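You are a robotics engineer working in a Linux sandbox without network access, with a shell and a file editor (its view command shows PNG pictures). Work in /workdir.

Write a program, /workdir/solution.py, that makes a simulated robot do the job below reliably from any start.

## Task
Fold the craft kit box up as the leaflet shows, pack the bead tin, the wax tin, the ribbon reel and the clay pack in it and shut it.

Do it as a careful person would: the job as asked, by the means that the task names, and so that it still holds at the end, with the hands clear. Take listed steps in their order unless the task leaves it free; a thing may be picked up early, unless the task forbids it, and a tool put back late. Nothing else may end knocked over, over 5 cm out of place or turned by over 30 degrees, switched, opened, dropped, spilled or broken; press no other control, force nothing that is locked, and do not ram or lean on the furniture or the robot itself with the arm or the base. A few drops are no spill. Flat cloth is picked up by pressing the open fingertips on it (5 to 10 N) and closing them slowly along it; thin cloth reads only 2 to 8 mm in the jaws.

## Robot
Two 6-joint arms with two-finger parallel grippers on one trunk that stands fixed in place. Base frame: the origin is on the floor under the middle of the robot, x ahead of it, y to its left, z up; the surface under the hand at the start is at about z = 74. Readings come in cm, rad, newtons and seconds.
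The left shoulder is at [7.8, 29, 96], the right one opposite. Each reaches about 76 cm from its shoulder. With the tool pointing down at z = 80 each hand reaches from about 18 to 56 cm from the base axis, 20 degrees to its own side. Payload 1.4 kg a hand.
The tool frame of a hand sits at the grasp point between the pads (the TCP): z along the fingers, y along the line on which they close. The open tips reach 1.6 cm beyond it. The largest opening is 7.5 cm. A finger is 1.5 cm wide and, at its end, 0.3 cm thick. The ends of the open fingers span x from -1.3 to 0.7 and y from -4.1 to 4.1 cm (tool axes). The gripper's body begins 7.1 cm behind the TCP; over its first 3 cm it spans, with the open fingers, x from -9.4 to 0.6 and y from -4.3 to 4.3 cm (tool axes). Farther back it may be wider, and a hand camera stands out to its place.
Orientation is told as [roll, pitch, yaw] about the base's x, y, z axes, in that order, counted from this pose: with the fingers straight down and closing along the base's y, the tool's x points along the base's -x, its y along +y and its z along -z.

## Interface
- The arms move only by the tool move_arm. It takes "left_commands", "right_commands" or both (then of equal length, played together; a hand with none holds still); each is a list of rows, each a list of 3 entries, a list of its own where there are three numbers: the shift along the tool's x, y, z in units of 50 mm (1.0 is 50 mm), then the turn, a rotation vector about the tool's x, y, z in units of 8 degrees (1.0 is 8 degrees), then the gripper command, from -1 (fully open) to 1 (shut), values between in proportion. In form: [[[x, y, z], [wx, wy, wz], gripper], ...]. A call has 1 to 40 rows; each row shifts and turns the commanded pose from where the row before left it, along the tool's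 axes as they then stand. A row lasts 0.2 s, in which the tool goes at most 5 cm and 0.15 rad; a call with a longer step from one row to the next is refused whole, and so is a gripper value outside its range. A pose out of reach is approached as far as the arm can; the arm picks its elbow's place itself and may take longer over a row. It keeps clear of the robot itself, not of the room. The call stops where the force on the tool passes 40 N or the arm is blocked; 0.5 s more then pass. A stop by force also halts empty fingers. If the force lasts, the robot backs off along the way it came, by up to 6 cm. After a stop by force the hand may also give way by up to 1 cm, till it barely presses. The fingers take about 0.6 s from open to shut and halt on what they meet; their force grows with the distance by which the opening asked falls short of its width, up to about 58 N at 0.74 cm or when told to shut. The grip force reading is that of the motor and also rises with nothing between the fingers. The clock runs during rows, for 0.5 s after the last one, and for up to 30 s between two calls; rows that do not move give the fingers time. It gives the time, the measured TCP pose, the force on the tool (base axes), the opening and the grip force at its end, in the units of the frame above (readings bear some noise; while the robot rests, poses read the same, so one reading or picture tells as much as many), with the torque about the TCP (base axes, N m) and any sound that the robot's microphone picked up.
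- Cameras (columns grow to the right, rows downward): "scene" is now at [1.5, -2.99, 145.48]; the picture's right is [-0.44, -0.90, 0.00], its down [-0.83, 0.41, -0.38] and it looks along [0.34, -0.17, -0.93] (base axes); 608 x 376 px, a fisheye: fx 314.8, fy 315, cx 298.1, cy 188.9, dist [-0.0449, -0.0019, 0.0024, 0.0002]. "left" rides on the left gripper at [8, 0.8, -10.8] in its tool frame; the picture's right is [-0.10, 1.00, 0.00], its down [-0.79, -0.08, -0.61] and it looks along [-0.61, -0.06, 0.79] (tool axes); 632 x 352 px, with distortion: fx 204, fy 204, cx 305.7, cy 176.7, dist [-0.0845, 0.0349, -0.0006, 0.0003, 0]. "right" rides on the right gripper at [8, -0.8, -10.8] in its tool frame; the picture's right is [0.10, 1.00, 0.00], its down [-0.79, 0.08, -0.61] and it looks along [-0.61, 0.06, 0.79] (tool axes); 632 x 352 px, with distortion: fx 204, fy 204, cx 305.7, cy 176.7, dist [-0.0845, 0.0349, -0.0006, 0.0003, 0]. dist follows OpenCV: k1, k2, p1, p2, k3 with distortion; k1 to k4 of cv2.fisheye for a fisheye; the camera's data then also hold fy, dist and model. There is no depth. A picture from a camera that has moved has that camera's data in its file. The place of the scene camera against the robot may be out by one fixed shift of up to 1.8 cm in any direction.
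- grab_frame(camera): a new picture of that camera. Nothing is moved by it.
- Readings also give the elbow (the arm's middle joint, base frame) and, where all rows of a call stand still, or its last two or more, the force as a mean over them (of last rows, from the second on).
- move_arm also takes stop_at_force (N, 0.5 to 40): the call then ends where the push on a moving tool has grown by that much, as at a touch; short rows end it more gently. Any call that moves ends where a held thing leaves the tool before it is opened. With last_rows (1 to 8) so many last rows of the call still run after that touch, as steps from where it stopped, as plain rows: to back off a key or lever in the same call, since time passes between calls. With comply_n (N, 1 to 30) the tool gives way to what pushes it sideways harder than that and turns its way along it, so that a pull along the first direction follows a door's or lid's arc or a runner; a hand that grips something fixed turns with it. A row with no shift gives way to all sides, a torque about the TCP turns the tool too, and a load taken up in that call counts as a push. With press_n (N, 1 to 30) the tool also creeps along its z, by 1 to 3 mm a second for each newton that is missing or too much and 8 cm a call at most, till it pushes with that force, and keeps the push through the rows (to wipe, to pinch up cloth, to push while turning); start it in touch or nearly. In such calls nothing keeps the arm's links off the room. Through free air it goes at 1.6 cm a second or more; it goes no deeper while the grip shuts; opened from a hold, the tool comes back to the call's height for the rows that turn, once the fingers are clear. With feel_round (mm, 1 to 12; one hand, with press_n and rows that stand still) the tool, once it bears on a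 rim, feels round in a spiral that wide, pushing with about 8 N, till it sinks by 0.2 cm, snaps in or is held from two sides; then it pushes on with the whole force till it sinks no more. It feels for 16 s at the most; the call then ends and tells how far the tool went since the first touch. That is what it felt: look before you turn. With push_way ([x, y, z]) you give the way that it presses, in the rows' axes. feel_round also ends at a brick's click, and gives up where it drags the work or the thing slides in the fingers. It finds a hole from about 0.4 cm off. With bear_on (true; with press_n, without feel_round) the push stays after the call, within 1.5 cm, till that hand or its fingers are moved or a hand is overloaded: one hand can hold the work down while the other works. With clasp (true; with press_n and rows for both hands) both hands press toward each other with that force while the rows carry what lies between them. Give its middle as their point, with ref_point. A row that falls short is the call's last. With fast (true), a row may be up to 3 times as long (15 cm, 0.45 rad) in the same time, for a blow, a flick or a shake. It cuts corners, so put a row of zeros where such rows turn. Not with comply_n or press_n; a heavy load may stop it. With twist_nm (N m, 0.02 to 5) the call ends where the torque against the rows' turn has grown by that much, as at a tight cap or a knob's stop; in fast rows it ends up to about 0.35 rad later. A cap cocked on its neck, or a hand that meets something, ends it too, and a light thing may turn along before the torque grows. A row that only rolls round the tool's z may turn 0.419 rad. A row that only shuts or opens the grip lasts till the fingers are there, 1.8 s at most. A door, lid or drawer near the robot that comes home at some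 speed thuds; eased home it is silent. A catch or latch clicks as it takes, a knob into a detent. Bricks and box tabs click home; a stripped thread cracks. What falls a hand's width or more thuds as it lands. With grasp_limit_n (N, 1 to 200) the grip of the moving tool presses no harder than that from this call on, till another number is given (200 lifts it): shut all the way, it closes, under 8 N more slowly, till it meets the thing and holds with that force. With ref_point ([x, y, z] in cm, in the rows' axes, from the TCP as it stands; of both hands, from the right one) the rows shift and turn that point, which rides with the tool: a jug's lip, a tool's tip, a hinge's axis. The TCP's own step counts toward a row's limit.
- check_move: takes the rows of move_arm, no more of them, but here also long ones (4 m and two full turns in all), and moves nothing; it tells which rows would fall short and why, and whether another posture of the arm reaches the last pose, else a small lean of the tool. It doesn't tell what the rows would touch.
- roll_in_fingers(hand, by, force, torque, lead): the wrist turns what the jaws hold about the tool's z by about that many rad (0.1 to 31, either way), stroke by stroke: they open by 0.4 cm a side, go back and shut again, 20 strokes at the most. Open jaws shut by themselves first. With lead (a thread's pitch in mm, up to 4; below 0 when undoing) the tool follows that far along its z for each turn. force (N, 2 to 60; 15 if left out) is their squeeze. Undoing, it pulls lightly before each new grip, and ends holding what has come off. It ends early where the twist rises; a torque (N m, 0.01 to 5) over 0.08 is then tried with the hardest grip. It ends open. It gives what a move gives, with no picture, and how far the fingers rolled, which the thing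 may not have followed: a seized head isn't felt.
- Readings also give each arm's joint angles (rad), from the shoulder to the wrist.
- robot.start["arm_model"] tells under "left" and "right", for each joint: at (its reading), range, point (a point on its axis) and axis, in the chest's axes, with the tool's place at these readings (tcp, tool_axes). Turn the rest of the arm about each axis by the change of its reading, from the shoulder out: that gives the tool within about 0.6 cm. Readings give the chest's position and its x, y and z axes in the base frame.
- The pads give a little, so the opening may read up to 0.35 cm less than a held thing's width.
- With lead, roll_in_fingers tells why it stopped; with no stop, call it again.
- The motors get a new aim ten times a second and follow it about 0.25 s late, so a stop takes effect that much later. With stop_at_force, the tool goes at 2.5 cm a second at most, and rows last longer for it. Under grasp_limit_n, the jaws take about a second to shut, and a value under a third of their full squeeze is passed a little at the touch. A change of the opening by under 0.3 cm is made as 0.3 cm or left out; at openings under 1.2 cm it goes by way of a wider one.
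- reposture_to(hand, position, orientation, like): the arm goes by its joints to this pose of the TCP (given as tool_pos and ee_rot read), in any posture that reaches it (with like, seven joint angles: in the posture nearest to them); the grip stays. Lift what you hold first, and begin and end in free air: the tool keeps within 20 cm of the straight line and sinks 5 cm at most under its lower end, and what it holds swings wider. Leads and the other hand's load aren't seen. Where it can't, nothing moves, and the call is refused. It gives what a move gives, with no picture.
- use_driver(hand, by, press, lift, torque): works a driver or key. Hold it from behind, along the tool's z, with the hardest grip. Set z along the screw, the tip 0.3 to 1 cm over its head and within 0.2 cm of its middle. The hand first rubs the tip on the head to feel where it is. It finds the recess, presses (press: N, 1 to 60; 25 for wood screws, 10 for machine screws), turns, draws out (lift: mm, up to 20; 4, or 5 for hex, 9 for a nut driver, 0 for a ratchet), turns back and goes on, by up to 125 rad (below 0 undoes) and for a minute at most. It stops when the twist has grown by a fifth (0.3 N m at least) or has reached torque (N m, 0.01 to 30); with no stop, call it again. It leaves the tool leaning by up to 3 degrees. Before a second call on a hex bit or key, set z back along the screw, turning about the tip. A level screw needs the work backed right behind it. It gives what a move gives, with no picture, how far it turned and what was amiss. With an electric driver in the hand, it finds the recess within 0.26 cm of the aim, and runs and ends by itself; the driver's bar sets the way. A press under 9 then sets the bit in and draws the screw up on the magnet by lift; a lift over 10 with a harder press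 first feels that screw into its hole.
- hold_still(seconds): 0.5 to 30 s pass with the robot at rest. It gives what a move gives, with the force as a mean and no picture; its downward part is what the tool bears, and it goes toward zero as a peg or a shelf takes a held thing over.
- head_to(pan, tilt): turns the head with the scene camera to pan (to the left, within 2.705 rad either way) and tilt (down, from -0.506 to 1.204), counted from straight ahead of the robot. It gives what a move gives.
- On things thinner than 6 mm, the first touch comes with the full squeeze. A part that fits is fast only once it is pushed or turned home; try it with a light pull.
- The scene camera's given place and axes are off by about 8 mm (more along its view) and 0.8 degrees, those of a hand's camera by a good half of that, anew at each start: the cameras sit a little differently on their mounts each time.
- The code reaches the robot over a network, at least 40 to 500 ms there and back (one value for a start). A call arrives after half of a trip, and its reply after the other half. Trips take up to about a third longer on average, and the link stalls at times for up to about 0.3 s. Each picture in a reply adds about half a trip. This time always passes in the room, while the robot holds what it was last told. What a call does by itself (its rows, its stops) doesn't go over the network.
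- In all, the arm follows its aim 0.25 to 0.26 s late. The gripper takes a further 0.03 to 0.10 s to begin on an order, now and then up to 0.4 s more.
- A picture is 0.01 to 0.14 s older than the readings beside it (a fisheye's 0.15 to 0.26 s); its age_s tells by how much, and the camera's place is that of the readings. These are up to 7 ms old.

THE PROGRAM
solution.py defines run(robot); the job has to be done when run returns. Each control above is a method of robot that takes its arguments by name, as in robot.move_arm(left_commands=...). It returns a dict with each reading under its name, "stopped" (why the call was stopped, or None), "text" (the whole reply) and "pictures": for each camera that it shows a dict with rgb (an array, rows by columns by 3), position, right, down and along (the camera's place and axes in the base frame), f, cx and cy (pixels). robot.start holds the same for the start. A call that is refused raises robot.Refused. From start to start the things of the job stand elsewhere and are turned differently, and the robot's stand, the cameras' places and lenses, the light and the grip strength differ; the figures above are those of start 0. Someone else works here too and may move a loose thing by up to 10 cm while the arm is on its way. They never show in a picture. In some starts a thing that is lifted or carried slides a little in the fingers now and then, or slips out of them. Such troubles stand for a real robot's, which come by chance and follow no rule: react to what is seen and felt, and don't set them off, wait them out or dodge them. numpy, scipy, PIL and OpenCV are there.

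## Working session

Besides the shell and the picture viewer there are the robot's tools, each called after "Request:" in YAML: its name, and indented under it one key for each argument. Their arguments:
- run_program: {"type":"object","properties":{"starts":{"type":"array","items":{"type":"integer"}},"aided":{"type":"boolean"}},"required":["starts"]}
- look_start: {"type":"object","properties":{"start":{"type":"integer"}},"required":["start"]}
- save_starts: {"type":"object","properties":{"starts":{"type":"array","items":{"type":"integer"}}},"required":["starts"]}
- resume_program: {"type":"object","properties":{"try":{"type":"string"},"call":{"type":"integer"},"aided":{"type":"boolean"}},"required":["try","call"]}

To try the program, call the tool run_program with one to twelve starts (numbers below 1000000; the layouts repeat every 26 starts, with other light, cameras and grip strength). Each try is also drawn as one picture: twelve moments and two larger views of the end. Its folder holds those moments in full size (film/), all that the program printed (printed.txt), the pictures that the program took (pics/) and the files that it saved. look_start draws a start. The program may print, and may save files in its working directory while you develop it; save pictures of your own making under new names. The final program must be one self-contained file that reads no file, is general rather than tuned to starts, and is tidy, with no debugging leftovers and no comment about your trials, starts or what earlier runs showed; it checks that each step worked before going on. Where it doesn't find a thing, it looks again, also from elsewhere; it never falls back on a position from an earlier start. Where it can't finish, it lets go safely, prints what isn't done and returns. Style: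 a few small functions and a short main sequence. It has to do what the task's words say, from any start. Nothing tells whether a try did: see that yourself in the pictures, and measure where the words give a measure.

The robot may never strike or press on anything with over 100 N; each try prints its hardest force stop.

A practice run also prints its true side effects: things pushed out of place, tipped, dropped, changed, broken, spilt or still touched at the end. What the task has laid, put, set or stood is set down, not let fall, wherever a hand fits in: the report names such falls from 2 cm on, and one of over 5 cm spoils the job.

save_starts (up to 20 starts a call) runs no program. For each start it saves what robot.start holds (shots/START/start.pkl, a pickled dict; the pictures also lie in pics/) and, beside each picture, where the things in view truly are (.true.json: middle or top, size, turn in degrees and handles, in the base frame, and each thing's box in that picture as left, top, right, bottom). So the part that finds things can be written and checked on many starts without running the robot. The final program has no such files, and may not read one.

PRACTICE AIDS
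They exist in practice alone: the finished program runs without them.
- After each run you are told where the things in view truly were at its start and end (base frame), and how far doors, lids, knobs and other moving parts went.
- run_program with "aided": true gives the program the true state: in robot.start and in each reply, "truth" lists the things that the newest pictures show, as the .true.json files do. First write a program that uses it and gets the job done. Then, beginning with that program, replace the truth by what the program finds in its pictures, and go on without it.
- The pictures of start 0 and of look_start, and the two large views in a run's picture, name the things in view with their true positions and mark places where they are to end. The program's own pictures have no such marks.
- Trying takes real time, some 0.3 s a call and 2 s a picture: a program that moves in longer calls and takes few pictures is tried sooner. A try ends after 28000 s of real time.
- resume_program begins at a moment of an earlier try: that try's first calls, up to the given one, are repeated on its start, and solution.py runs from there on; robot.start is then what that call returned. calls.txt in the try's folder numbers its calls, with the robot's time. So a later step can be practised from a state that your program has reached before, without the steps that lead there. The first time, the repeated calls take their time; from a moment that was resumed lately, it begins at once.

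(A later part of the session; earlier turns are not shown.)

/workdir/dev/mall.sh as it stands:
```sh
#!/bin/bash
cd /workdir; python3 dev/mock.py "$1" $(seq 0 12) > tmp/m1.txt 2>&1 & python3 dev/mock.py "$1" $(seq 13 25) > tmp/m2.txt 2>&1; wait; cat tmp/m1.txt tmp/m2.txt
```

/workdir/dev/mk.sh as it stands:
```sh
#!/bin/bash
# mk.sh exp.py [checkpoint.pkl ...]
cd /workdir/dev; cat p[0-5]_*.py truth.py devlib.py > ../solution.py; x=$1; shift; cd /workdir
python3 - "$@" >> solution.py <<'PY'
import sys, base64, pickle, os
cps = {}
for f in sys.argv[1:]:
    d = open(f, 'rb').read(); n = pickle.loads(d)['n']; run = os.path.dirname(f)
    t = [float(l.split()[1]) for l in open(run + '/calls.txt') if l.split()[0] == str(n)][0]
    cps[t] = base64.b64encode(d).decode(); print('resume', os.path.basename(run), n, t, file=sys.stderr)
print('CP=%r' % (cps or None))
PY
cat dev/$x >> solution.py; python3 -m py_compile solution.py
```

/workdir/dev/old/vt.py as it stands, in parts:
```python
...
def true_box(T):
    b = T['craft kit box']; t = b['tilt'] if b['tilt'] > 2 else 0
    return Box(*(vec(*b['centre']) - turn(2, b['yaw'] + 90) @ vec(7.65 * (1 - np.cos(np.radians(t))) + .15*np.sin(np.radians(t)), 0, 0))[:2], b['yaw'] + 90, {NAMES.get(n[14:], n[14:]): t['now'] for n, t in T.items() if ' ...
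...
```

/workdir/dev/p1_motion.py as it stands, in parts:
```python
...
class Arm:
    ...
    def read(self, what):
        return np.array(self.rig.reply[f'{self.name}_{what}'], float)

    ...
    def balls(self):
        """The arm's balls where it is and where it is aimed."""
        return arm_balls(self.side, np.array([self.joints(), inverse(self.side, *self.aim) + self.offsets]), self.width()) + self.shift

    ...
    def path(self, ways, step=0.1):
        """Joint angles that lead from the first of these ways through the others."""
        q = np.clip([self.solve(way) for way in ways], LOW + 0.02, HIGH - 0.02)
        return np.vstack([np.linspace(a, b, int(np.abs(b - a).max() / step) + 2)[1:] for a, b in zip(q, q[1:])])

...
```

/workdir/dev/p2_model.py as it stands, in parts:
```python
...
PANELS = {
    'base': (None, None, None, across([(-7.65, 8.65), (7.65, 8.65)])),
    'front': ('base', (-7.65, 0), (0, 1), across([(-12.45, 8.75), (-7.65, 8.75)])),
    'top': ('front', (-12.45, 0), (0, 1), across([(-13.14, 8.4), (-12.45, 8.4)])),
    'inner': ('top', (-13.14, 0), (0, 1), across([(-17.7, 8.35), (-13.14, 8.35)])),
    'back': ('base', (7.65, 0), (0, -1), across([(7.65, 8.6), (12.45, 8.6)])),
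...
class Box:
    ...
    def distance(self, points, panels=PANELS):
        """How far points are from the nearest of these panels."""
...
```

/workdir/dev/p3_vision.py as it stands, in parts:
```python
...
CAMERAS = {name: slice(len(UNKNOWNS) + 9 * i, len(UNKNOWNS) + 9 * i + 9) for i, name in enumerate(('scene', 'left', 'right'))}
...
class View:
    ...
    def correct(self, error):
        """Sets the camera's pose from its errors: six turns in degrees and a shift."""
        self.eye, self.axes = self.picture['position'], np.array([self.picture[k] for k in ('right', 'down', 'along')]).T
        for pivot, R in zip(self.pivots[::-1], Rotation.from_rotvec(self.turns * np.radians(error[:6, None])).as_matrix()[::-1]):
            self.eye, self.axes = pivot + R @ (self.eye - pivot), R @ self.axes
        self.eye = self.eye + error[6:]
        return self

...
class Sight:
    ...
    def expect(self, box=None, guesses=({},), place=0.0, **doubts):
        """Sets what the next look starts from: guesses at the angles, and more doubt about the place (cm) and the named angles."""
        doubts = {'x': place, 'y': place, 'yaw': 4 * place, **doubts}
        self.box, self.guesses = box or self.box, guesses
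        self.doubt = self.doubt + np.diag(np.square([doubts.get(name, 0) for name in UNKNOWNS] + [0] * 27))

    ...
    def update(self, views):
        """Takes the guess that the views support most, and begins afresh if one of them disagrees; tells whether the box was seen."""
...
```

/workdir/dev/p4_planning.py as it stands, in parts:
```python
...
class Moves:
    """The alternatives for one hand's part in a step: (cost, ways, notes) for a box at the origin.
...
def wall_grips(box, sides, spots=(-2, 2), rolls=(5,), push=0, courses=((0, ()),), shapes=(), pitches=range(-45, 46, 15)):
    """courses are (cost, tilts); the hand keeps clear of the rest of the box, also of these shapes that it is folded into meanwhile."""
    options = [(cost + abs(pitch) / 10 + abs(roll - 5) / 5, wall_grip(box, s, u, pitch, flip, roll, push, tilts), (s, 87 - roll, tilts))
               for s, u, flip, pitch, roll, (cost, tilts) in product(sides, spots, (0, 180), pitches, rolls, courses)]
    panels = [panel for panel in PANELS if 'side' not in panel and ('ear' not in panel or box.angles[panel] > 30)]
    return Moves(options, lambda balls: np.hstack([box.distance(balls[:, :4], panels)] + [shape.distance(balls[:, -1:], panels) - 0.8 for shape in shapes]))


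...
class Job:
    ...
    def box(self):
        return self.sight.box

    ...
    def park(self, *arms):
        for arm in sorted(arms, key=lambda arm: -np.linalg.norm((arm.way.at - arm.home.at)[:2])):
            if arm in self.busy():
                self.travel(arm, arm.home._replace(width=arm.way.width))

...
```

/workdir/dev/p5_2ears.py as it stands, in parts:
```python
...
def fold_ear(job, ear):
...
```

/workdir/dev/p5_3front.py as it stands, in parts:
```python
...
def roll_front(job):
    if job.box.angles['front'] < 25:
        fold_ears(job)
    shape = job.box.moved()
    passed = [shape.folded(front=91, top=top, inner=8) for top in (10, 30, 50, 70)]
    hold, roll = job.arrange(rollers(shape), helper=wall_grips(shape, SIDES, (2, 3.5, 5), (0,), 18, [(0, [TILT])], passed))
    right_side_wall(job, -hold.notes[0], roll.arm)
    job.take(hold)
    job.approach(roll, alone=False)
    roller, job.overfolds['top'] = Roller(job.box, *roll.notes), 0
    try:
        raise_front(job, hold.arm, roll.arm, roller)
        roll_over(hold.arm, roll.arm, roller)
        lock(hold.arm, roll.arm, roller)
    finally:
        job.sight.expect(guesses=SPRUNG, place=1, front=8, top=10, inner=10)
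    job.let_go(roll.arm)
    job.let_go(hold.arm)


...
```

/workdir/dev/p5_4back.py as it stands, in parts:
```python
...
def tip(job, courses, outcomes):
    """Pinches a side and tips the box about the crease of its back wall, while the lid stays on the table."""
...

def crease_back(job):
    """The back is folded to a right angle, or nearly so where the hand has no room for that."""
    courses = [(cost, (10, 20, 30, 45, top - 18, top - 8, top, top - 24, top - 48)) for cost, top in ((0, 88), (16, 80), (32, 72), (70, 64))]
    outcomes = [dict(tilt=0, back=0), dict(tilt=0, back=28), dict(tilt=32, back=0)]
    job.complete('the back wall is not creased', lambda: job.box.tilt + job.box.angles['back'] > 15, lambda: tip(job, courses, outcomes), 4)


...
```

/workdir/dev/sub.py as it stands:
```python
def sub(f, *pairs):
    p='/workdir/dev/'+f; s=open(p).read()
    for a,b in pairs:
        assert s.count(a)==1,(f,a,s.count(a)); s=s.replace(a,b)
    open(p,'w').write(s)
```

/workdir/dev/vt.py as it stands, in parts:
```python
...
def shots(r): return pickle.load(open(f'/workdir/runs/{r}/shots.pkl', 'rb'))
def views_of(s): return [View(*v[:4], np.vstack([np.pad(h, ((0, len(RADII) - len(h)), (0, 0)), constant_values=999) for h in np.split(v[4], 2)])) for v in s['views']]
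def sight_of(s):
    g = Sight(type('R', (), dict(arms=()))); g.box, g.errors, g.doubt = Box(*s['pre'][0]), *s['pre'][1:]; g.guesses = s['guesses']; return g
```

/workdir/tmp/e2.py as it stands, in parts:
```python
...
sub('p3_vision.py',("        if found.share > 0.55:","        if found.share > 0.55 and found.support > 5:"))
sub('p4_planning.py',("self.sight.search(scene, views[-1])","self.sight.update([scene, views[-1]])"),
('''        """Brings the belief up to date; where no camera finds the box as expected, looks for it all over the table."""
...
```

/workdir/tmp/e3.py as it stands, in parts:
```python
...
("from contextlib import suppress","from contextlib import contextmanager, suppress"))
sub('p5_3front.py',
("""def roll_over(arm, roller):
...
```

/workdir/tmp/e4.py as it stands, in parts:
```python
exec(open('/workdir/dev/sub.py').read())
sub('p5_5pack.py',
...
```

```bash
cd /workdir; cat dev/vt.py | cut -c1-260; sed -n 25,48p dev/devlib.py | cut -c1-330
```

```text
import glob,pickle,sys,time,json
for f in sorted(glob.glob('/workdir/dev/p[0-5]_*.py')): exec(compile(open(f).read(),f,'exec'))
exec(open('/workdir/dev/truth.py').read())
class Replay(Rig):
    def __init__(s, r): s.reply = r; s.clicks = 0; s.arms = s.left, s.right = Arm(s, 'left'), Arm(s, 'right')
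    def picture(s, camera): return s.P if hasattr(s, 'P') else s.reply['pictures'][camera]
    def at(s, shot): s.reply, s.P = shot['r'], shot['P']; return shot['camera']
def start(st): return pickle.load(open(f'/workdir/shots/{st}/start.pkl','rb'))
LAY=pickle.load(open('/workdir/tmp/lay.pkl','rb'))
def sheet(ims, cols, f='tmp/a.png'):
    h, w = ims[0].shape[:2]; ims = [cv2.resize(i, (w, h)) for i in ims]; ims += [ims[0] * 0] * (-len(ims) % cols)
    cv2.imwrite(f, np.vstack([np.hstack(ims[i:i + cols]) for i in range(0, len(ims), cols)]))
def shots(r): return pickle.load(open(f'/workdir/runs/{r}/shots.pkl', 'rb'))
def views_of(s): return [View(*v[:4], np.vstack([np.pad(h, ((0, len(RADII) - len(h)), (0, 0)), constant_values=999) for h in np.split(v[4], 2)])) for v in s['views']]
def sight_of(s):
    g = Sight(type('R', (), dict(arms=()))); g.box, g.errors, g.doubt = Box(*s['pre'][0]), *s['pre'][1:]; g.guesses = s['guesses']; return g
    x = s.robot.grab_frame(camera=camera); note_truth(x); G.n = getattr(G, 'n', 0) + 1; return x['pictures'][camera]
Rig.picture = dev_picture
def fmt(v, p=1): return ','.join('%.*f' % (p, x) for x in v)
def state(old=G.old):
    if 'craft kit box' not in T: return ''
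    b = true_box(T); new = {k: round(v) for k, v in b.angles.items() if abs(v - old.get(k, 0)) >= 1.5}; old.update(new)
    return '[%.1f %.1f y%d%s] ' % (b.x, b.y, b.yaw, ' t%d' % b.tilt if b.tilt else '') + ' '.join('%s%d' % (SHORT[k], v) for k, v in new.items())
def log(arm, tag=''):
    b, w = G.job.box.folded(tilt=0), arm.way
    say('  %s %s at %s err %s F %s w%.1f |' % (tag, arm.name[0], fmt(b.local(arm.point(w.off))), fmt((arm.point(w.off) - w.at) @ b.R), fmt(arm.read('ft_force') @ b.R, 0), arm.width()), state())
def raw(b): return (b.x, b.y, b.yaw, b.angles, b.tilt)
_update = Sight.update
def dev_update(s, views):
    pre = (raw(s.box), s.errors.copy(), s.doubt.copy()); guesses = s.guesses; ok = _update(s, views); n = len(SHOTS)
    SHOTS.append(dict(views=[(v.camera, v.picture, v.pivots, v.turns, v.balls) for v in views], pre=pre, guesses=guesses, T=dict(T), ok=ok, box=raw(s.box), errors=s.errors, cp=snapshot(G.job)))
    for v in views: cv2.imwrite('look%03d%s.jpg' % (n, v.camera[0]), draw(s.box, v, 1))
    if 'craft kit box' in T:
        b = true_box(T); bad = {SHORT[k]: '%d/%d' % (s.box.angles[k], v) for k, v in b.angles.items() if abs(s.box.angles[k] - v) > (6 if 'ear' not in k or v > 0 else 15) and any(NAMES.get(m[14:], m[14:]) == k and t['when'] >= G.moved for m, t in T.items())}
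        off = vec(s.box.x - b.x, s.box.y - b.y, (s.box.yaw - b.yaw + 180) % 360 - 180, s.box.tilt - b.tilt)
        if not ok or bad or abs(off[2:]).max() > 4 or abs(off[:2]).max() > 2.2: say('   look', n, ''.join(v.camera[0] for v in views), ok, fmt(off), bad)
    elif not ok: say('   look', n, ''.join(v.camera[0] for v in views), ok)
    return ok
Sight.update = dev_update
_arrange = Job.arrange
```

```bash
cd /workdir; cat > tmp/t7.py <<'E'
exec(open('/workdir/dev/vt.py').read())
import os, re
BE = ('left back ear', 'right back ear')
for d in sorted(glob.glob('/workdir/runs/069_start*') + glob.glob('/workdir/runs/07[01]_start*'))[int(sys.argv[1])::2]:
    log = open(d + '/log.txt').read()
    if '== front' not in log: continue
    S = shots(os.path.basename(d)); n = int(re.findall(r'#(\d+)', log.split('== front')[0])[-1]); out = []
    for k in (n + 1, n + 2, n + 3):
        s = S[k]
        if 'views' not in s or not any(v[0] == 'scene' for v in s['views']): continue
        t = true_box(s['T'])
        if t.angles['back'] + t.tilt > 5: continue
        for mode in ('s', 'all'):
            g = sight_of(s); g.guesses = ({},); vs = [v for v in views_of(s) if mode == 'all' or v.camera == 'scene']
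            for v in vs: v.correct(g.errors[CAMERAS[v.camera]])
            g.expect(guesses=[{}, *({e: a} for e in BE for a in (20, 40, 60))], **dict.fromkeys(BE, 7)); g.update(vs)
            out.append('%s:%d,%d' % (mode, *[g.box.angles[e] for e in BE]))
        out.append('(%d,%d)' % tuple(t.angles[e] for e in BE))
    print(os.path.basename(d), *out)
E
(python3 tmp/t7.py 0 > tmp/o0.txt 2>&1 &) ; python3 tmp/t7.py 1 > tmp/o1.txt 2>&1; sleep 5; cat tmp/o0.txt tmp/o1.txt
```

```text
069_start47 s:87,39 all:88,83 (88,84)
069_start5006 s:39,83 all:39,83 (89,84)
069_start5015 s:89,88 all:88,90 (89,89)
069_start5019 s:86,80 all:86,79 (88,85)
069_start5026 s:87,84 all:86,75 (89,85)
069_start5030 s:87,92 all:86,90 (87,90)
070_start53
070_start58
070_start61 s:90,81 all:91,81 (90,82)
070_start66 s:65,84 all:89,83 (90,83)
070_start70 s:87,82 all:87,82 (87,86)
070_start73 s:60,87 all:60,87 (89,88)
071_start101 s:89,86 all:89,86 (90,88)
071_start119 s:43,87 all:84,88 (85,89)
071_start79 s:88,41 all:90,41 (89,42)
071_start84
071_start92 s:92,86 all:90,85 (90,86)
071_start98 s:87,86 all:87,19 (88,86)
069_start5000 s:87,89 all:85,39 (87,88)
069_start5012 s:90,85 all:60,85 (91,86)
069_start5018 s:83,86 all:83,86 (86,88)
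069_start5024
069_start5027 s:91,83 all:91,83 (89,82)
069_start5039 s:83,85 all:83,86 (86,87)
070_start55 s:88,86 all:88,86 (91,86)
070_start59 s:91,89 all:88,89 (92,88)
070_start64 s:88,87 all:89,87 (88,90)
070_start67 s:86,75 all:87,73 (86,73)
070_start72 s:88,84 all:87,84 (88,85)
070_start75 s:89,83 all:89,81 (89,83)
071_start118
071_start124 s:87,86 all:79,88 (79,87)
071_start81 s:87,83 all:87,19 (88,86)
071_start90 s:87,88 all:86,60 (88,88)
071_start93 s:89,85 all:88,83 (90,86)
071_start99 s:87,81 all:85,81 (86,79)
```

```bash
cd /workdir; cat > tmp/e1.py <<'E'
exec(open('/workdir/dev/sub.py').read())
sub('p4_planning.py',
("""    panels = [panel for panel in PANELS if 'side' not in panel and ('ear' not in panel or box.angles[panel] > 30)]
    return Moves(options, lambda balls: np.hstack([box.distance(balls[:, :4], panels)] + [shape.distance(balls[:, -1:], panels) - 0.8 for shape in shapes]))
""","""    ears = [panel for panel in PANELS if 'ear' in panel and box.angles[panel] > 30]
    panels = [panel for panel in PANELS if 'side' not in panel and 'ear' not in panel]
    gaps = lambda shape, balls: np.minimum(shape.distance(balls, panels), shape.distance(balls, ears) - 0.5 * (shape is box))
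    return Moves(options, lambda balls: np.hstack([gaps(box, balls[:, :4])] + [gaps(shape, balls[:, -1:]) - 0.8 for shape in shapes]))
"""))
sub('p5_3front.py', ("(2, 3.5, 5), (0,), 18", "(2, 3, 4, 5), (0,), 18"))
sub('p5_4back.py',
("""def crease_back(job):
    \"\"\"The back is folded to a right angle, or nearly so where the hand has no room for that.\"\"\"
""","""def free_back(job):
    \"\"\"A back ear that has been pushed out again blocks the back wall.\"\"\"
    for ear in ('left back ear', 'right back ear'):
        job.park(*job.rig.arms)
        job.overfolds[ear] = 1
        job.sight.expect(guesses=[{}, {ear: 20}, {ear: 45}], **{ear: 7})
        fold_ear(job, ear)


def crease_back(job):
    \"\"\"The back is folded to a right angle, or nearly so where the hand has no room for that.\"\"\"
    def work():
        job.overfolds['back'] += 1
        if job.overfolds['back'] % 2 == 0:
            free_back(job)
        tip(job, courses, outcomes)

"""),
("lambda: tip(job, courses, outcomes), 4)", "work, 7)"))
E
python3 tmp/e1.py; cat tmp/msum.py | head -20; M="job.sight.box=job.box.folded(**{k: 88 for k in [*EARS, *SIDES.values()]}); job.overfolds.update(EARS.keys()); fold_front(job); crease_back(job)"; SEED=1 dev/mall.sh "$M" | cut -c1-200 > tmp/new.txt; cp -r dev tmp/devnew; cp dev/bak071/p*.py dev/; SEED=1 dev/mall.sh "$M" | cut -c1-200 > tmp/old.txt; cp tmp/devnew/p[1-6]_*.py dev/; rm -r tmp/devnew; paste -d'\n' <(sed 's/ | c.*//' tmp/old.txt) <(sed 's/ | c.*//' tmp/new.txt) | uniq -u; grep -c free_back dev/p5_4back.py
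```

```text
import re,sys
for l in open('/workdir/tmp/m1.txt').read().splitlines()+open('/workdir/tmp/m2.txt').read().splitlines():
    p=l.split('|')
    if len(p)<3: print(l[:200]); continue
    print(l.split()[0], 'slides',l.count('>'), [ (i,x) for i,s in enumerate(p[:-1]) for x in re.findall(r'[lr](\d+)',s) if int(x)>=40], re.findall('FAILED[^|]*',l), re.findall(r'c\d+ t\d+',p[-1]), re.findall(r'room\([^,]*, \S+',p[-1]))
0 (37,16,-8) >l0(46,9,32) l1+r4 l0 >r3(31,3,63) >r0(31,3,72) l23
0 (37,16,-8) >l0(46,9,32) l1+r4 l0 >r3(31,3,63) >r0(31,3,82) l18
1 (33,11,43) >l1(40,12,53) l1+r10 l0 l18
1 (33,11,43) >l1(40,12,53) l1+r11 l0 l18
2 (34,14,-19) >l0(49,3,31) l3+r4 l0 >r2(31,-3,58) >r0(40,0,45) l22
2 (34,14,-19) >l0(49,3,31) l2+r4 l0 >r2(31,-3,58) >r0(40,0,45) l22
3 (29,14,48) >l0(34,3,108) l4+r4 l0 l22
3 (29,14,48) >l0(43,18,88) l1+r6 l0 >l0(49,15,114) l9
6 (33,18,53) >l0(34,18,103) l4+r2 l0 l20
6 (33,18,53) >l0(37,6,73) l2+r7 l0 >l0(40,12,62) l17
10 (40,20,-33) >l0(37,27,-73) r8+l7 l0 >l0(34,30,-90) l15
10 (40,20,-33) >l0(49,12,7) l3+r6 l0 >l2(31,33,-80) l16
12 (42,11,9) >l0(46,6,-51) r2+l24 l0 r40
12 (42,11,9) >l0(46,6,-51) r2+l18 l0 r40
13 (33,12,-1) >l0(46,3,19) l2+r10 l0 >l9(31,18,-31) >l2(31,21,-52) l66
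13 (33,12,-1) >l0(46,3,19) l2+r9 l0 >l9(31,18,-31) >l2(31,21,-52) l66
14 (34,7,69) l1+r14 l0 >l0(37,3,89) l12
14 (34,7,69) l2+r9 l0 >l0(43,9,59) l16
20 (39,16,59) >l0(43,6,79) l4+r12 l0 >l0(40,6,97) l14
20 (39,16,59) >l0(43,6,79) l2+r18 l0 >l0(40,6,57) l20
2
```

```bash
cd /workdir; bash dev/mk.sh x3.py runs/071_start79/cp_front.pkl runs/071_start92/cp_down.pkl runs/071_start98/cp_down.pkl runs/071_start124/cp_down.pkl runs/071_start93/cp_down.pkl
```

```text
resume 071_start79 321 698.2
resume 071_start92 477 1181.6
resume 071_start98 444 955.6
resume 071_start124 498 1049.3
resume 071_start93 459 1159.8
```

Request:
resume_program:
  try: "071_start79"
  call: 321
  aided: true

```text
start 79: the program ran to its end; ended at 1569 s after 374 calls; force stops 0; side effects: none; picture: runs/072_start79/film.png
truly, at the start (base frame, cm): craft kit box middle [33.3, 11.1, 74.1], turned -47.0 degrees; bead tin middle [58.0, -7.2, 75.3], turned 36.0 degrees; craft kit box inside top [33.4, 11.2, 74.3], turned -47.0 degrees; wax tin middle [65.7, -1.6, 75.3], turned 36.0 degrees; ribbon reel middle [52.3, 0.5, 75.3], turned 36.0 degrees; clay pack middle [60.0, 6.2, 75.3], turned 36.0 degrees; craft kit box right front ear middle [33.3, -4.0, 74.1], turned to -0.0 degrees (shut 90.0, open 0.0); craft kit box left side middle [25.7, 19.2, 74.1], turned to 0.0 degrees (shut 90.0, open 0.0); craft kit box front wall middle [25.9, 4.2, 74.1], turned to -0.0 degrees (shut 90.0, open 0.0); craft kit box back wall middle [40.6, 18.0, 74.1], turned to -0.0 degrees (shut 90.0, open 0.0); craft kit box left front ear middle [18.2, 12.2, 74.1], turned to -0.0 degrees (shut 90.0, open 0.0); craft kit box wall top middle [23.9, 2.4, 74.1], turned to -0.0 degrees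 (shut 90.0, open 0.0); craft kit box left back ear middle [33.1, 26.0, 74.1], turned to 0.0 degrees (shut 90.0, open 0.0); craft kit box inner wall middle [21.9, 0.5, 74.1], turned to -0.0 degrees (shut 90.0, open 0.0); craft kit box right side middle [40.8, 3.0, 74.1], turned to 0.0 degrees (shut 90.0, open 0.0); craft kit box right back ear middle [48.1, 9.8, 74.1], turned to 0.0 degrees (shut 90.0, open 0.0)
truly, at the end (base frame, cm): craft kit box middle [33.5, 10.2, 74.1], turned -10.0 degrees; craft kit box inside top [33.5, 10.4, 74.3], turned -10.0 degrees; craft kit box left back ear middle [28.9, 18.5, 76.6], turned to 89.4 degrees (shut 90.0, open 0.0); craft kit box back wall middle [34.8, 17.9, 76.6], turned to 87.5 degrees (shut 90.0, open 0.0); craft kit box lid middle [33.6, 10.9, 78.7], turned to 94.4 degrees (shut 90.0, open 0.0); craft kit box left lid wing middle [25.7, 12.0, 76.9], turned to 95.6 degrees (shut 90.0, open 0.0); craft kit box left side middle [25.0, 11.7, 76.6], turned to 89.7 degrees (shut 90.0, open 0.0); craft kit box wall top middle [32.3, 3.0, 79.0], turned to 88.8 degrees (shut 90.0, open 0.0); craft kit box right side middle [42.1, 8.8, 76.6], turned to 89.7 degrees (shut 90.0, open 0.0); craft kit box lid flap middle [32.4, 3.8, 76.5], turned to 85.3 degrees (shut 90.0, open 0.0); craft kit box inner wall middle [32.4, 3.3, 76.6], turned to 90.4 degrees (shut 90.0, open 0.0); craft kit box front wall middle [32.2, 2.6, 76.6], turned to 89.4 degrees (shut 90.0, open 0.0); box folding leaflet middle [19.6, 59.0, 87.3], turned -47.0 degrees
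truly, parts that move: craft kit box right front ear turns from 90 (shut) to 0 (open) degrees: -0 at the start, -22.3 to 163.2 on the way, 89.6 at the end; craft kit box left side turns from 90 (shut) to 0 (open) degrees: 0 at the start, 0 to 139.6 on the way, 89.7 at the end; craft kit box front wall turns from 90 (shut) to 0 (open) degrees: -0 at the start, -0 to 91 on the way, 89.4 at the end; craft kit box back wall turns from 90 (shut) to 0 (open) degrees: -0 at the start, -2.2 to 90.5 on the way, 87.5 at the end; craft kit box left front ear turns from 90 (shut) to 0 (open) degrees: -0 at the start, -8.4 to 170.9 on the way, 89.6 at the end; craft kit box wall top turns from 90 (shut) to 0 (open) degrees: -0 at the start, -0 to 93 on the way, 88.8 at the end; craft kit box left back ear turns from 90 (shut) to 0 (open) degrees: 0 at the start, -8.4 to 172 on the way, 89.4 at the end; craft kit box inner wall turns from 90 (shut) to 0 (open) degrees: -0 at the start, -0 to 105 on the way, 90.4 at the end
```

Request:
resume_program:
  try: "071_start92"
  call: 477
  aided: true

```text
start 92: the program ran to its end; ended at 1443 s after 109 calls; force stops 0; side effects: none; picture: runs/073_start92/film.png
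truly, at the start (base frame, cm): craft kit box middle [34.9, 7.7, 74.1], turned -21.0 degrees; bead tin middle [60.6, 5.2, 75.3], turned -122.0 degrees; craft kit box inside top [34.9, 7.8, 74.3], turned -21.0 degrees; wax tin middle [55.5, -2.9, 75.3], turned -122.0 degrees; ribbon reel middle [68.7, 0.1, 75.3], turned -122.0 degrees; clay pack middle [63.6, -8.0, 75.3], turned -122.0 degrees; craft kit box inner wall middle [29.4, -6.8, 74.1], turned to -0.0 degrees (shut 90.0, open 0.0); craft kit box right front ear middle [41.6, -5.8, 74.1], turned to -0.0 degrees (shut 90.0, open 0.0); craft kit box wall top middle [30.3, -4.3, 74.1], turned to -0.0 degrees (shut 90.0, open 0.0); craft kit box left side middle [24.5, 11.6, 74.1], turned to 0.0 degrees (shut 90.0, open 0.0); craft kit box left back ear middle [28.1, 20.9, 74.1], turned to 0.0 degrees (shut 90.0, open 0.0); craft kit box front wall middle [31.3, -1.8, 74.1], turned to -0.0 degrees (shut 90.0, open 0.0); craft kit box back wall middle [38.4, 17.1, 74.1], turned to -0.0 degrees (shut 90.0, open 0.0); craft kit box left lid wing middle [32.5, 29.9, 74.1], turned to 0.0 degrees (shut 90.0, open 0.0); craft kit box left front ear middle [20.9, 2.0, 74.1], turned to -0.0 degrees (shut 90.0, open 0.0); craft kit box lid middle [41.8, 26.0, 74.1], turned to 0.0 degrees (shut 90.0, open 0.0)
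truly, at the end (base frame, cm): craft kit box middle [32.3, 23.7, 74.1], turned -52.0 degrees; bead tin middle [33.1, 28.4, 75.2], turned -115.0 degrees; craft kit box inside top [32.4, 23.8, 74.3], turned -52.0 degrees; wax tin middle [32.9, 21.1, 75.2], turned 129.0 degrees; ribbon reel middle [68.8, 0.1, 75.3], turned -122.0 degrees; clay pack middle [38.0, 23.6, 75.2], turned -142.0 degrees; craft kit box wall top middle [26.5, 19.1, 79.0], turned to 89.1 degrees (shut 90.0, open 0.0); craft kit box left side middle [26.9, 30.4, 76.6], turned to 90.5 degrees (shut 90.0, open 0.0); craft kit box left back ear middle [34.4, 32.9, 76.5], turned to 89.1 degrees (shut 90.0, open 0.0); craft kit box front wall middle [26.2, 18.9, 76.6], turned to 89.4 degrees (shut 90.0, open 0.0); craft kit box left lid wing middle [41.5, 41.2, 80.8], turned to 94.6 degrees (shut 90.0, open 0.0); craft kit box right back ear middle [41.9, 23.6, 76.6], turned to 85.3 degrees (shut 90.0, open 0.0); craft kit box back wall middle [40.0, 29.8, 75.2], turned to 24.7 degrees (shut 90.0, open 0.0); craft kit box right side middle [37.7, 16.8, 76.6], turned to 89.1 degrees (shut 90.0, open 0.0); craft kit box lid middle [46.9, 35.2, 79.0], turned to -1.5 degrees (shut 90.0, open 0.0); craft kit box right lid wing middle [51.5, 28.6, 80.8], turned to 96.1 degrees (shut 90.0, open 0.0)
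truly, parts that move: craft kit box inner wall turns from 90 (shut) to 0 (open) degrees: -0 at the start, -0 to 107.7 on the way, 90.1 at the end; craft kit box right front ear turns from 90 (shut) to 0 (open) degrees: -0 at the start, -21.2 to 161.1 on the way, 89.6 at the end; craft kit box wall top turns from 90 (shut) to 0 (open) degrees: -0 at the start, -0.1 to 95.3 on the way, 89.1 at the end; craft kit box left side turns from 90 (shut) to 0 (open) degrees: 0 at the start, 0 to 143 on the way, 90.5 at the end; craft kit box left back ear turns from 90 (shut) to 0 (open) degrees: 0 at the start, -14.8 to 169.1 on the way, 89.1 at the end; craft kit box front wall turns from 90 (shut) to 0 (open) degrees: -0 at the start, -0.1 to 91.4 on the way, 89.4 at the end; craft kit box back wall turns from 90 (shut) to 0 (open) degrees: -0 at the start, -0.8 to 41.4 on the way, 24.7 at the end; craft kit box left lid wing turns from 90 (shut) to 0 (open) degrees: 0 at the start, 0 to 151 on the way, 94.6 at the end
```

Request:
resume_program:
  try: "071_start98"
  call: 444
  aided: true

```text
start 98: the program ran to its end; ended at 1268 s after 164 calls; force stops 1, the hardest at 40 N; side effects: none; picture: runs/074_start98/film.png
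truly, at the start (base frame, cm): craft kit box middle [39.7, 16.0, 74.1], turned -31.0 degrees; bead tin middle [58.8, -4.1, 75.3], turned -17.0 degrees; craft kit box inside top [39.7, 16.2, 74.3], turned -31.0 degrees; wax tin middle [68.0, -6.9, 75.3], turned -17.0 degrees; ribbon reel middle [61.6, 5.1, 75.3], turned -17.0 degrees; clay pack middle [70.8, 2.2, 75.3], turned -17.0 degrees; craft kit box left side middle [30.1, 21.7, 74.1], turned to 0.0 degrees (shut 90.0, open 0.0); craft kit box left back ear middle [35.3, 30.3, 74.1], turned to 0.0 degrees (shut 90.0, open 0.0); craft kit box back wall middle [44.8, 24.7, 74.1], turned to -0.0 degrees (shut 90.0, open 0.0); craft kit box left front ear middle [24.9, 12.9, 74.1], turned to -0.0 degrees (shut 90.0, open 0.0); craft kit box front wall middle [34.5, 7.4, 74.1], turned to -0.0 degrees (shut 90.0, open 0.0); craft kit box inner wall middle [31.7, 2.7, 74.1], turned to 0.0 degrees (shut 90.0, open 0.0); craft kit box wall top middle [33.1, 5.0, 74.1], turned to -0.0 degrees (shut 90.0, open 0.0); craft kit box left lid wing middle [41.3, 38.3, 74.1], turned to 0.0 degrees (shut 90.0, open 0.0); craft kit box right side middle [49.2, 10.3, 74.1], turned to 0.0 degrees (shut 90.0, open 0.0); craft kit box lid middle [49.7, 32.9, 74.1], turned to 0.0 degrees (shut 90.0, open 0.0)
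truly, at the end (base frame, cm): craft kit box middle [35.9, -0.9, 74.1], turned -14.0 degrees; craft kit box inside top [35.9, -0.7, 74.3], turned -14.0 degrees; craft kit box wall top middle [34.1, -8.0, 79.0], turned to 88.9 degrees (shut 90.0, open 0.0); craft kit box left back ear middle [31.9, 7.7, 76.6], turned to 89.4 degrees (shut 90.0, open 0.0); craft kit box front wall middle [34.0, -8.3, 76.6], turned to 89.4 degrees (shut 90.0, open 0.0); craft kit box inner wall middle [34.2, -7.6, 76.6], turned to 90.2 degrees (shut 90.0, open 0.0); craft kit box lid flap middle [34.3, -7.2, 76.3], turned to 84.7 degrees (shut 90.0, open 0.0); craft kit box back wall middle [37.8, 6.6, 76.6], turned to 87.6 degrees (shut 90.0, open 0.0); craft kit box left lid wing middle [28.4, 1.5, 76.8], turned to 99.3 degrees (shut 90.0, open 0.0); craft kit box left side middle [27.5, 1.2, 76.6], turned to 89.7 degrees (shut 90.0, open 0.0); craft kit box lid middle [36.1, -0.2, 78.6], turned to 95.0 degrees (shut 90.0, open 0.0); box folding leaflet middle [19.3, 57.7, 87.3], turned -59.0 degrees; craft kit box right side middle [44.3, -3.0, 76.6], turned to 89.7 degrees (shut 90.0, open 0.0)
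truly, parts that move: craft kit box left side turns from 90 (shut) to 0 (open) degrees: 0 at the start, 0 to 142.9 on the way, 89.7 at the end; craft kit box left back ear turns from 90 (shut) to 0 (open) degrees: 0 at the start, -18.5 to 170.3 on the way, 89.4 at the end; craft kit box back wall turns from 90 (shut) to 0 (open) degrees: -0 at the start, -0.6 to 90.5 on the way, 87.6 at the end; craft kit box left front ear turns from 90 (shut) to 0 (open) degrees: -0 at the start, -18.6 to 168 on the way, 89.6 at the end; craft kit box front wall turns from 90 (shut) to 0 (open) degrees: -0 at the start, -0 to 91.3 on the way, 89.4 at the end; craft kit box inner wall turns from 90 (shut) to 0 (open) degrees: 0 at the start, 0 to 107.8 on the way, 90.2 at the end; craft kit box wall top turns from 90 (shut) to 0 (open) degrees: -0 at the start, -0 to 96.8 on the way, 88.9 at the end; craft kit box left lid wing turns from 90 (shut) to 0 (open) degrees: 0 at the start, 0 to 159.6 on the way, 99.3 at the end
```

```bash
cd /workdir; cut -c1-200 runs/073_start92/log.txt; echo; grep -E "pick c|lay c|NUDGE|items|seen|draw c|sighted|slide" runs/074_start98/log.txt | cut -c1-200; echo; cut -c1-160 runs/072_start79/log.txt | sed -n '1,/== back/p'
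```

```text
   look 0 s True -0.6,-0.1,0.6,0.0 {'T': '81/89', 'I': '96/90'}
   look 2 r True -0.7,-0.1,0.7,0.0 {'T': '81/89', 'I': '97/90'}
   look 3 rs True -0.5,-0.1,0.3,0.0 {'T': '81/89', 'I': '97/90'}
   slide r0 34,1,51 34,3,61 34,3,60
 pick c494 wax tin l5 30.0,4.2 True w4.1 dz0.3 F4
   look 5 l True -0.8,-0.1,0.0,0.0 {'T': '81/89', 'I': '96/90'}
   close True -2.1,-2.9
 lay c503 wax tin l0 -2.00,-3.25 h-165 True dz0.1 F7
   look 7 s True -0.6,-0.1,0.3,0.0 {'T': '81/89'}
   lies wax  True -1.1,-2.5 -1.2,-2.4,1.2
 pick c511 bead tin r10 45.0,4.8 True w4.7 dz-0.1 F4
   look 10 r True -0.7,-0.2,-0.1,0.0 {'T': '82/89', 'I': '96/90'}
   close True 4.1,3.1
 lay c520 bead tin r2 3.70,3.25 h-0 True dz0.2 F3
   look 12 s True -0.6,-0.1,0.4,0.0 {'T': '82/89'}
   lies bead True 3.4,3.3 3.5,3.3,1.2
 pick c528 clay pack r18 45.0,3.8 True w3.8 dz0.0 F4
   look 15 r True -0.6,-0.1,0.0,0.0 {'T': '82/89'}
   close True 5.1,-3.5
 lay c537 clay pack r10 3.70,-3.25 h-0 True dz0.4 F2
   look 17 s True -0.6,-0.1,0.3,0.0 {'T': '82/89'}
   lies clay True 4.4,-3.7 4.4,-3.6,1.2
   look 19 l True -0.7,-0.1,-0.0,0.0 {'T': '82/89'}
   look 20 ls True -0.5,-0.1,1.0,0.0 {'T': '82/89'}
   slide l0 34,3,60 31,24,50 32,23,49
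 draw c550 [59.1  0.6 59.6] [-2.  1.  0.] true 62.1,-1.4,74.5 y58
   look 21 s True -0.6,-0.1,0.4,0.0 {'T': '82/89'}
   slide l0 32,23,48 31,24,38 32,24,39
 draw c563 [59.   0.6 56.8] [-1.9  1.   0. ] true 62.1,-1.4,74.5 y58
 draw c568 [59.   0.6 57.4] [-1.9  1.1  0. ] true 62.1,-1.4,74.5 y58
 draw c573 [58.7  0.5 56.2] [-1.9  1.   0. ] true 62.1,-1.4,74.5 y58
 draw c578 [59.1  0.6 58.5] [-1.9  1.1 -0. ] true 62.1,-1.4,74.5 y58
 draw c583 [59.   0.5 56.8] [-2.  1.  0.] true 62.2,-1.4,74.5 y58
FAILED the ribbon reel is out of reach
last [32.3 23.7 y38] F89 T89 I90 B25 L-2 tk57 LS90 lfe90 lbe89 lw95 RS89 rfe90 rbe85 rw96
end real 1467

   slide l5 28,17,2 40,12,42 41,13,43
 pick c461 bead tin r7 38.0,4.8 True w4.7 dz0.0 F5
 lay c477 bead tin r3 3.70,-3.25 h-15 True dz0.1 F4
 pick c485 ribbon reel l11 30.0,4.6 True w4.9 dz0.2 F4
 lay c494 ribbon reel l0 3.70,3.25 h-0 True dz-0.0 F7
 pick c502 wax tin r16 45.0,4.2 True w4.1 dz-0.0 F3
 lay c511 wax tin r1 -2.00,3.25 h-0 True dz0.5 F4
   slide l0 41,13,43 31,21,43 32,20,42
 draw c524 [62.6 -0.3 72. ] [-2.  1. -0.] true 63.4,-0.3,74.5 y162
   slide l0 32,20,43 31,24,33 31,23,32
 draw c537 [61.5  0.6 75.4] [-3.4  1.7 -0. ] true 61.9,0.2,74.5 y162
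 draw c542 [61.   1.  75.4] [-3.8  1.2 -0. ] true 61.0,0.5,74.5 y161
   slide l0 31,23,33 34,18,53 35,18,53
 pick c557 clay pack l26 45.0,3.8 True w3.8 dz0.4 F4
 lay c566 clay pack l13 -2.00,-3.25 h-90 True dz-0.0 F5
   items 4.2,-3.9,1.2 -2.7,3.1,1.2 2.4,3.6,1.2 -2.1,-2.4,1.2
   seen 23.1+0.1
   slide l0 35,18,53 37,0,73 36,0,74
   seen 89.3+90.1

   plans l19:(-1,87,(10,20,30,45,62,72,80,56,32
   look 0 l True -0.2,0.5,-0.4,0.0 {'T': '82/89', 'I': '96/89', 'rbe': '76/41'}
   look 1 ls True 0.1,0.7,-0.4,0.0 {'B': '7/-1', 'rbe': '76/41'}
 tip c331 t723 #1 [33.2 3.9 y111] F89 T89 I90 LS89 lfe90 lbe89 RS89 rfe90 rbe42
   look 2 s True 0.0,0.7,-0.4,0.0 {'B': '8/-1', 'L': '0/13', 'rbe': '76/41'}
   look 3 s True 0.0,0.7,-0.3,0.0 {'B': '8/-1', 'L': '0/13'}
   look 4 l True -0.1,0.6,-0.5,0.0 {'B': '8/-1'}
   look 5 ls True -0.1,0.6,0.0,0.0 {'B': '8/0'}
   slide l0 33,5,111 37,-3,131 37,-2,121
   plans r0:(1,82,()) l8:(270,15,180,(30,30)) l4:(180,-40)
   look 6 r True -0.2,0.9,-0.4,0.0 {'B': '8/0'}
   look 7 l True -0.4,0.7,-0.2,-4.0 {'B': '8/-4', 'L': '0/16'}
   look 8 ls True -0.1,0.7,-1.1,-4.0 {'B': '9/-4', 'L': '0/16', 'rbe': '73/66'}
 rbe sweep c352 t774 #8 [37.0 -2.4 y120 t4] B-4 L16 rbe67
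   look 9 l True -0.2,0.6,-0.6,-4.0 {'T': '82/89', 'I': '96/89', 'B': '9/-4', 'L': '0/16', 'rbe': '72/66'}
   look 10 ls True 0.1,0.6,-0.3,-4.0 {'T': '82/89', 'I': '96/90', 'B': '9/-4', 'L': '0/14', 'rbe': '97/86'}
 rbe press c358 t790 #10 [36.9 -2.5 y120 t4] L14 rbe86
   look 11 lrs True -0.1,0.7,-0.6,0.0 {'T': '81/89', 'I': '96/90', 'B': '9/0', 'L': '0/14', 'rbe': '96/86'}
   look 12 l True -0.2,0.6,-0.1,0.0 {'T': '81/89', 'I': '96/90', 'B': '9/0', 'rbe': '96/86'}
   look 13 ls True -0.1,0.4,-0.5,0.0 {'T': '81/89', 'I': '96/90', 'B': '9/0', 'L': '0/14', 'rbe': '95/86'}
   slide l2 37,-2,119 34,6,109 34,6,108
   plans l17:(-1,87,(10,20,30,45,62,72,80,56,32
   look 14 l True -0.3,0.5,-0.5,0.0 {'T': '82/89', 'I': '96/90', 'B': '9/0', 'rbe': '95/86'}
   look 15 ls True -0.1,0.4,0.6,-15.0 {'T': '82/89', 'I': '96/90', 'B': '17/7', 'L': '0/14', 'rbe': '95/85'}
 tip c377 t834 #15 [33.6 5.3 y108 t15] B7
== back c377 t834 real 950
```

```bash
cd /workdir; n=$(grep -m1 "draw c" runs/073_start92/log.txt | sed -E 's/.*draw c([0-9]+).*/\1/'); awk -v n=$n '$1>=n-5' runs/073_start92/moves.txt | cut -c1-170 | head -50; ls runs/073_start92/pics | grep png | tail -22 | tr '\n' ' '
```

```text
547 l rows 13 t1328.4 at 28.7,28.0,98.0 miss -0.3,0.0,-0.0 lead -0.6,-0.0,0.1 1 deg want 0,0,0 F 0,0,0 w3.0/3.0 g0 [32.3 23.3 y48] 
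548 l rows 13 t1332.0 at 54.6,2.0,83.6 miss -0.1,-0.1,0.0 lead 0.6,-0.2,-0.5 1 deg want 0,0,0 F -2,2,0 w7.5/7.5 g0 [32.3 23.3 y48] 
550 l rows 29 t1339.0 at 51.0,4.2,80.1 miss -0.1,-0.1,-0.5 lead 0.5,-0.1,1.9 2 deg want 0,0,0 F -0,-0,-0 w0.0/0.0 g46 [32.3 23.3 y48] 
551 l rows 17 t1343.3 at 28.7,28.1,98.0 miss -0.3,0.1,-0.0 lead -0.5,-0.0,0.1 1 deg want 0,0,0 F 1,-0,1 w0.0/0.0 g46 [32.3 23.3 y48] 
553 l rows 13 t1348.5 at 40.0,18.7,82.3 miss 0.3,-0.1,-0.2 lead 0.5,-0.1,-0.3 1 deg want 0,0,0 F -1,0,-0 w4.0/4.0 g0 [32.3 23.3 y48] 
555 l rows 9 t1352.3 at 39.5,18.8,76.3 miss -0.1,-0.0,-0.1 lead -0.5,0.2,-0.9 1 deg want 0,0,0 F 1,0,5 w0.2/0.0 g60 [32.3 23.5 y48 t3] B22
556 l rows 9 t1354.9 at 38.5,17.9,76.4 miss 0.5,-0.4,-0.0 lead -0.4,0.5,0.3 3 deg want 0,0,0 F 3,0,1 w0.2/0.0 g60 [32.2 23.7 y39] B25
557 l rows 9 t1357.7 at 38.5,18.1,82.4 miss 0.1,0.2,-0.0 lead 0.3,-0.3,1.1 1 deg want 0,0,0 F 0,1,-1 w3.0/3.0 g0 [32.3 23.7 y38] 
560 l rows 11 t1361.9 at 28.7,27.9,98.2 miss -0.3,-0.1,0.2 lead -0.5,0.1,-0.0 1 deg want 0,0,0 F 1,-0,0 w3.0/3.0 g0 [32.3 23.7 y38] 
561 l rows 13 t1365.7 at 54.7,1.6,83.7 miss -0.1,-0.5,0.1 lead 0.5,0.2,-0.6 1 deg want 0,0,0 F -1,1,0 w7.5/7.5 g0 [32.3 23.7 y38] 
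563 l rows 29 t1372.8 at 51.0,4.9,79.9 miss -0.2,0.0,-0.6 lead 0.6,-0.1,2.0 2 deg want 0,0,0 F -1,-0,-0 w0.0/0.0 g46 [32.3 23.7 y38] 
564 l rows 16 t1376.8 at 28.6,27.6,98.2 miss -0.4,-0.4,0.2 lead -0.4,0.3,-0.1 1 deg want 0,0,0 F 1,-0,1 w0.0/0.0 g46 [32.3 23.7 y38] 
566 l rows 13 t1381.6 at 54.4,1.7,83.5 miss -0.3,-0.5,-0.1 lead 0.7,0.1,-0.4 1 deg want 0,0,0 F -1,1,-0 w7.5/7.5 g0 [32.3 23.7 y38] 
568 l rows 29 t1388.6 at 51.1,4.9,80.1 miss -0.1,0.0,-0.5 lead 0.5,-0.2,1.9 2 deg want 0,0,0 F 0,1,-1 w0.0/0.0 g46 [32.3 23.7 y38] 
569 l rows 16 t1392.6 at 28.7,27.9,98.1 miss -0.3,-0.1,0.1 lead -0.6,0.0,0.0 1 deg want 0,0,0 F 0,-0,0 w0.0/0.0 g46 [32.3 23.7 y38] 
571 l rows 13 t1397.4 at 54.6,1.8,83.5 miss -0.1,-0.4,-0.1 lead 0.6,-0.1,-0.4 1 deg want 0,0,0 F -3,1,-0 w7.5/7.5 g0 [32.3 23.7 y38] 
573 l rows 29 t1404.5 at 50.9,4.9,79.8 miss -0.1,-0.0,-0.7 lead 0.5,-0.1,2.1 2 deg want 0,0,0 F 1,0,-2 w0.0/0.0 g46 [32.3 23.7 y38] 
574 l rows 16 t1408.5 at 28.7,28.1,98.0 miss -0.3,0.1,0.0 lead -0.5,-0.2,0.1 1 deg want 0,0,0 F 1,-1,1 w0.0/0.0 g46 [32.3 23.7 y38] 
576 l rows 13 t1413.5 at 54.6,2.3,83.7 miss -0.1,0.0,0.1 lead 0.5,-0.4,-0.5 1 deg want 0,0,0 F -3,1,0 w7.5/7.5 g0 [32.3 23.7 y38] 
578 l rows 29 t1420.6 at 51.0,4.3,80.0 miss -0.1,-0.1,-0.5 lead 0.5,-0.2,1.9 2 deg want 0,0,0 F -0,1,-1 w0.0/0.0 g42 [32.3 23.7 y38] 
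579 l rows 17 t1424.8 at 28.9,27.7,98.1 miss -0.1,-0.3,0.1 lead -0.7,0.2,0.0 1 deg want 0,0,0 F 1,-1,1 w0.0/0.0 g42 [32.3 23.7 y38] 
581 l rows 13 t1429.8 at 54.5,1.8,83.7 miss -0.2,-0.3,0.1 lead 0.6,-0.2,-0.5 1 deg want 0,0,0 F -2,0,0 w7.5/7.5 g0 [32.3 23.7 y38] 
583 l rows 29 t1436.9 at 51.4,4.8,80.0 miss 0.1,-0.0,-0.6 lead 0.3,-0.1,2.0 2 deg want 0,0,0 F -0,0,-0 w0.0/0.0 g42 [32.3 23.7 y38] 
584 l rows 17 t1441.1 at 28.5,28.0,98.1 miss -0.5,-0.0,0.1 lead -0.4,-0.1,0.0 1 deg want 0,0,0 F 2,0,1 w0.0/0.0 g42 [32.3 23.7 y38] 
588_right.png 594_right.png 596_scene.png 598_left.png 602_left.png 603_scene.png 606_left.png 609_scene.png 611_left.png 615_left.png 616_scene.png 619_left.png 622_scene.png 624_left.png 627_scene.png 629_left.png 632_scene.png 634_left.png 637_scene.png 639_left.png 642_scene.png 643_scene.png 
```

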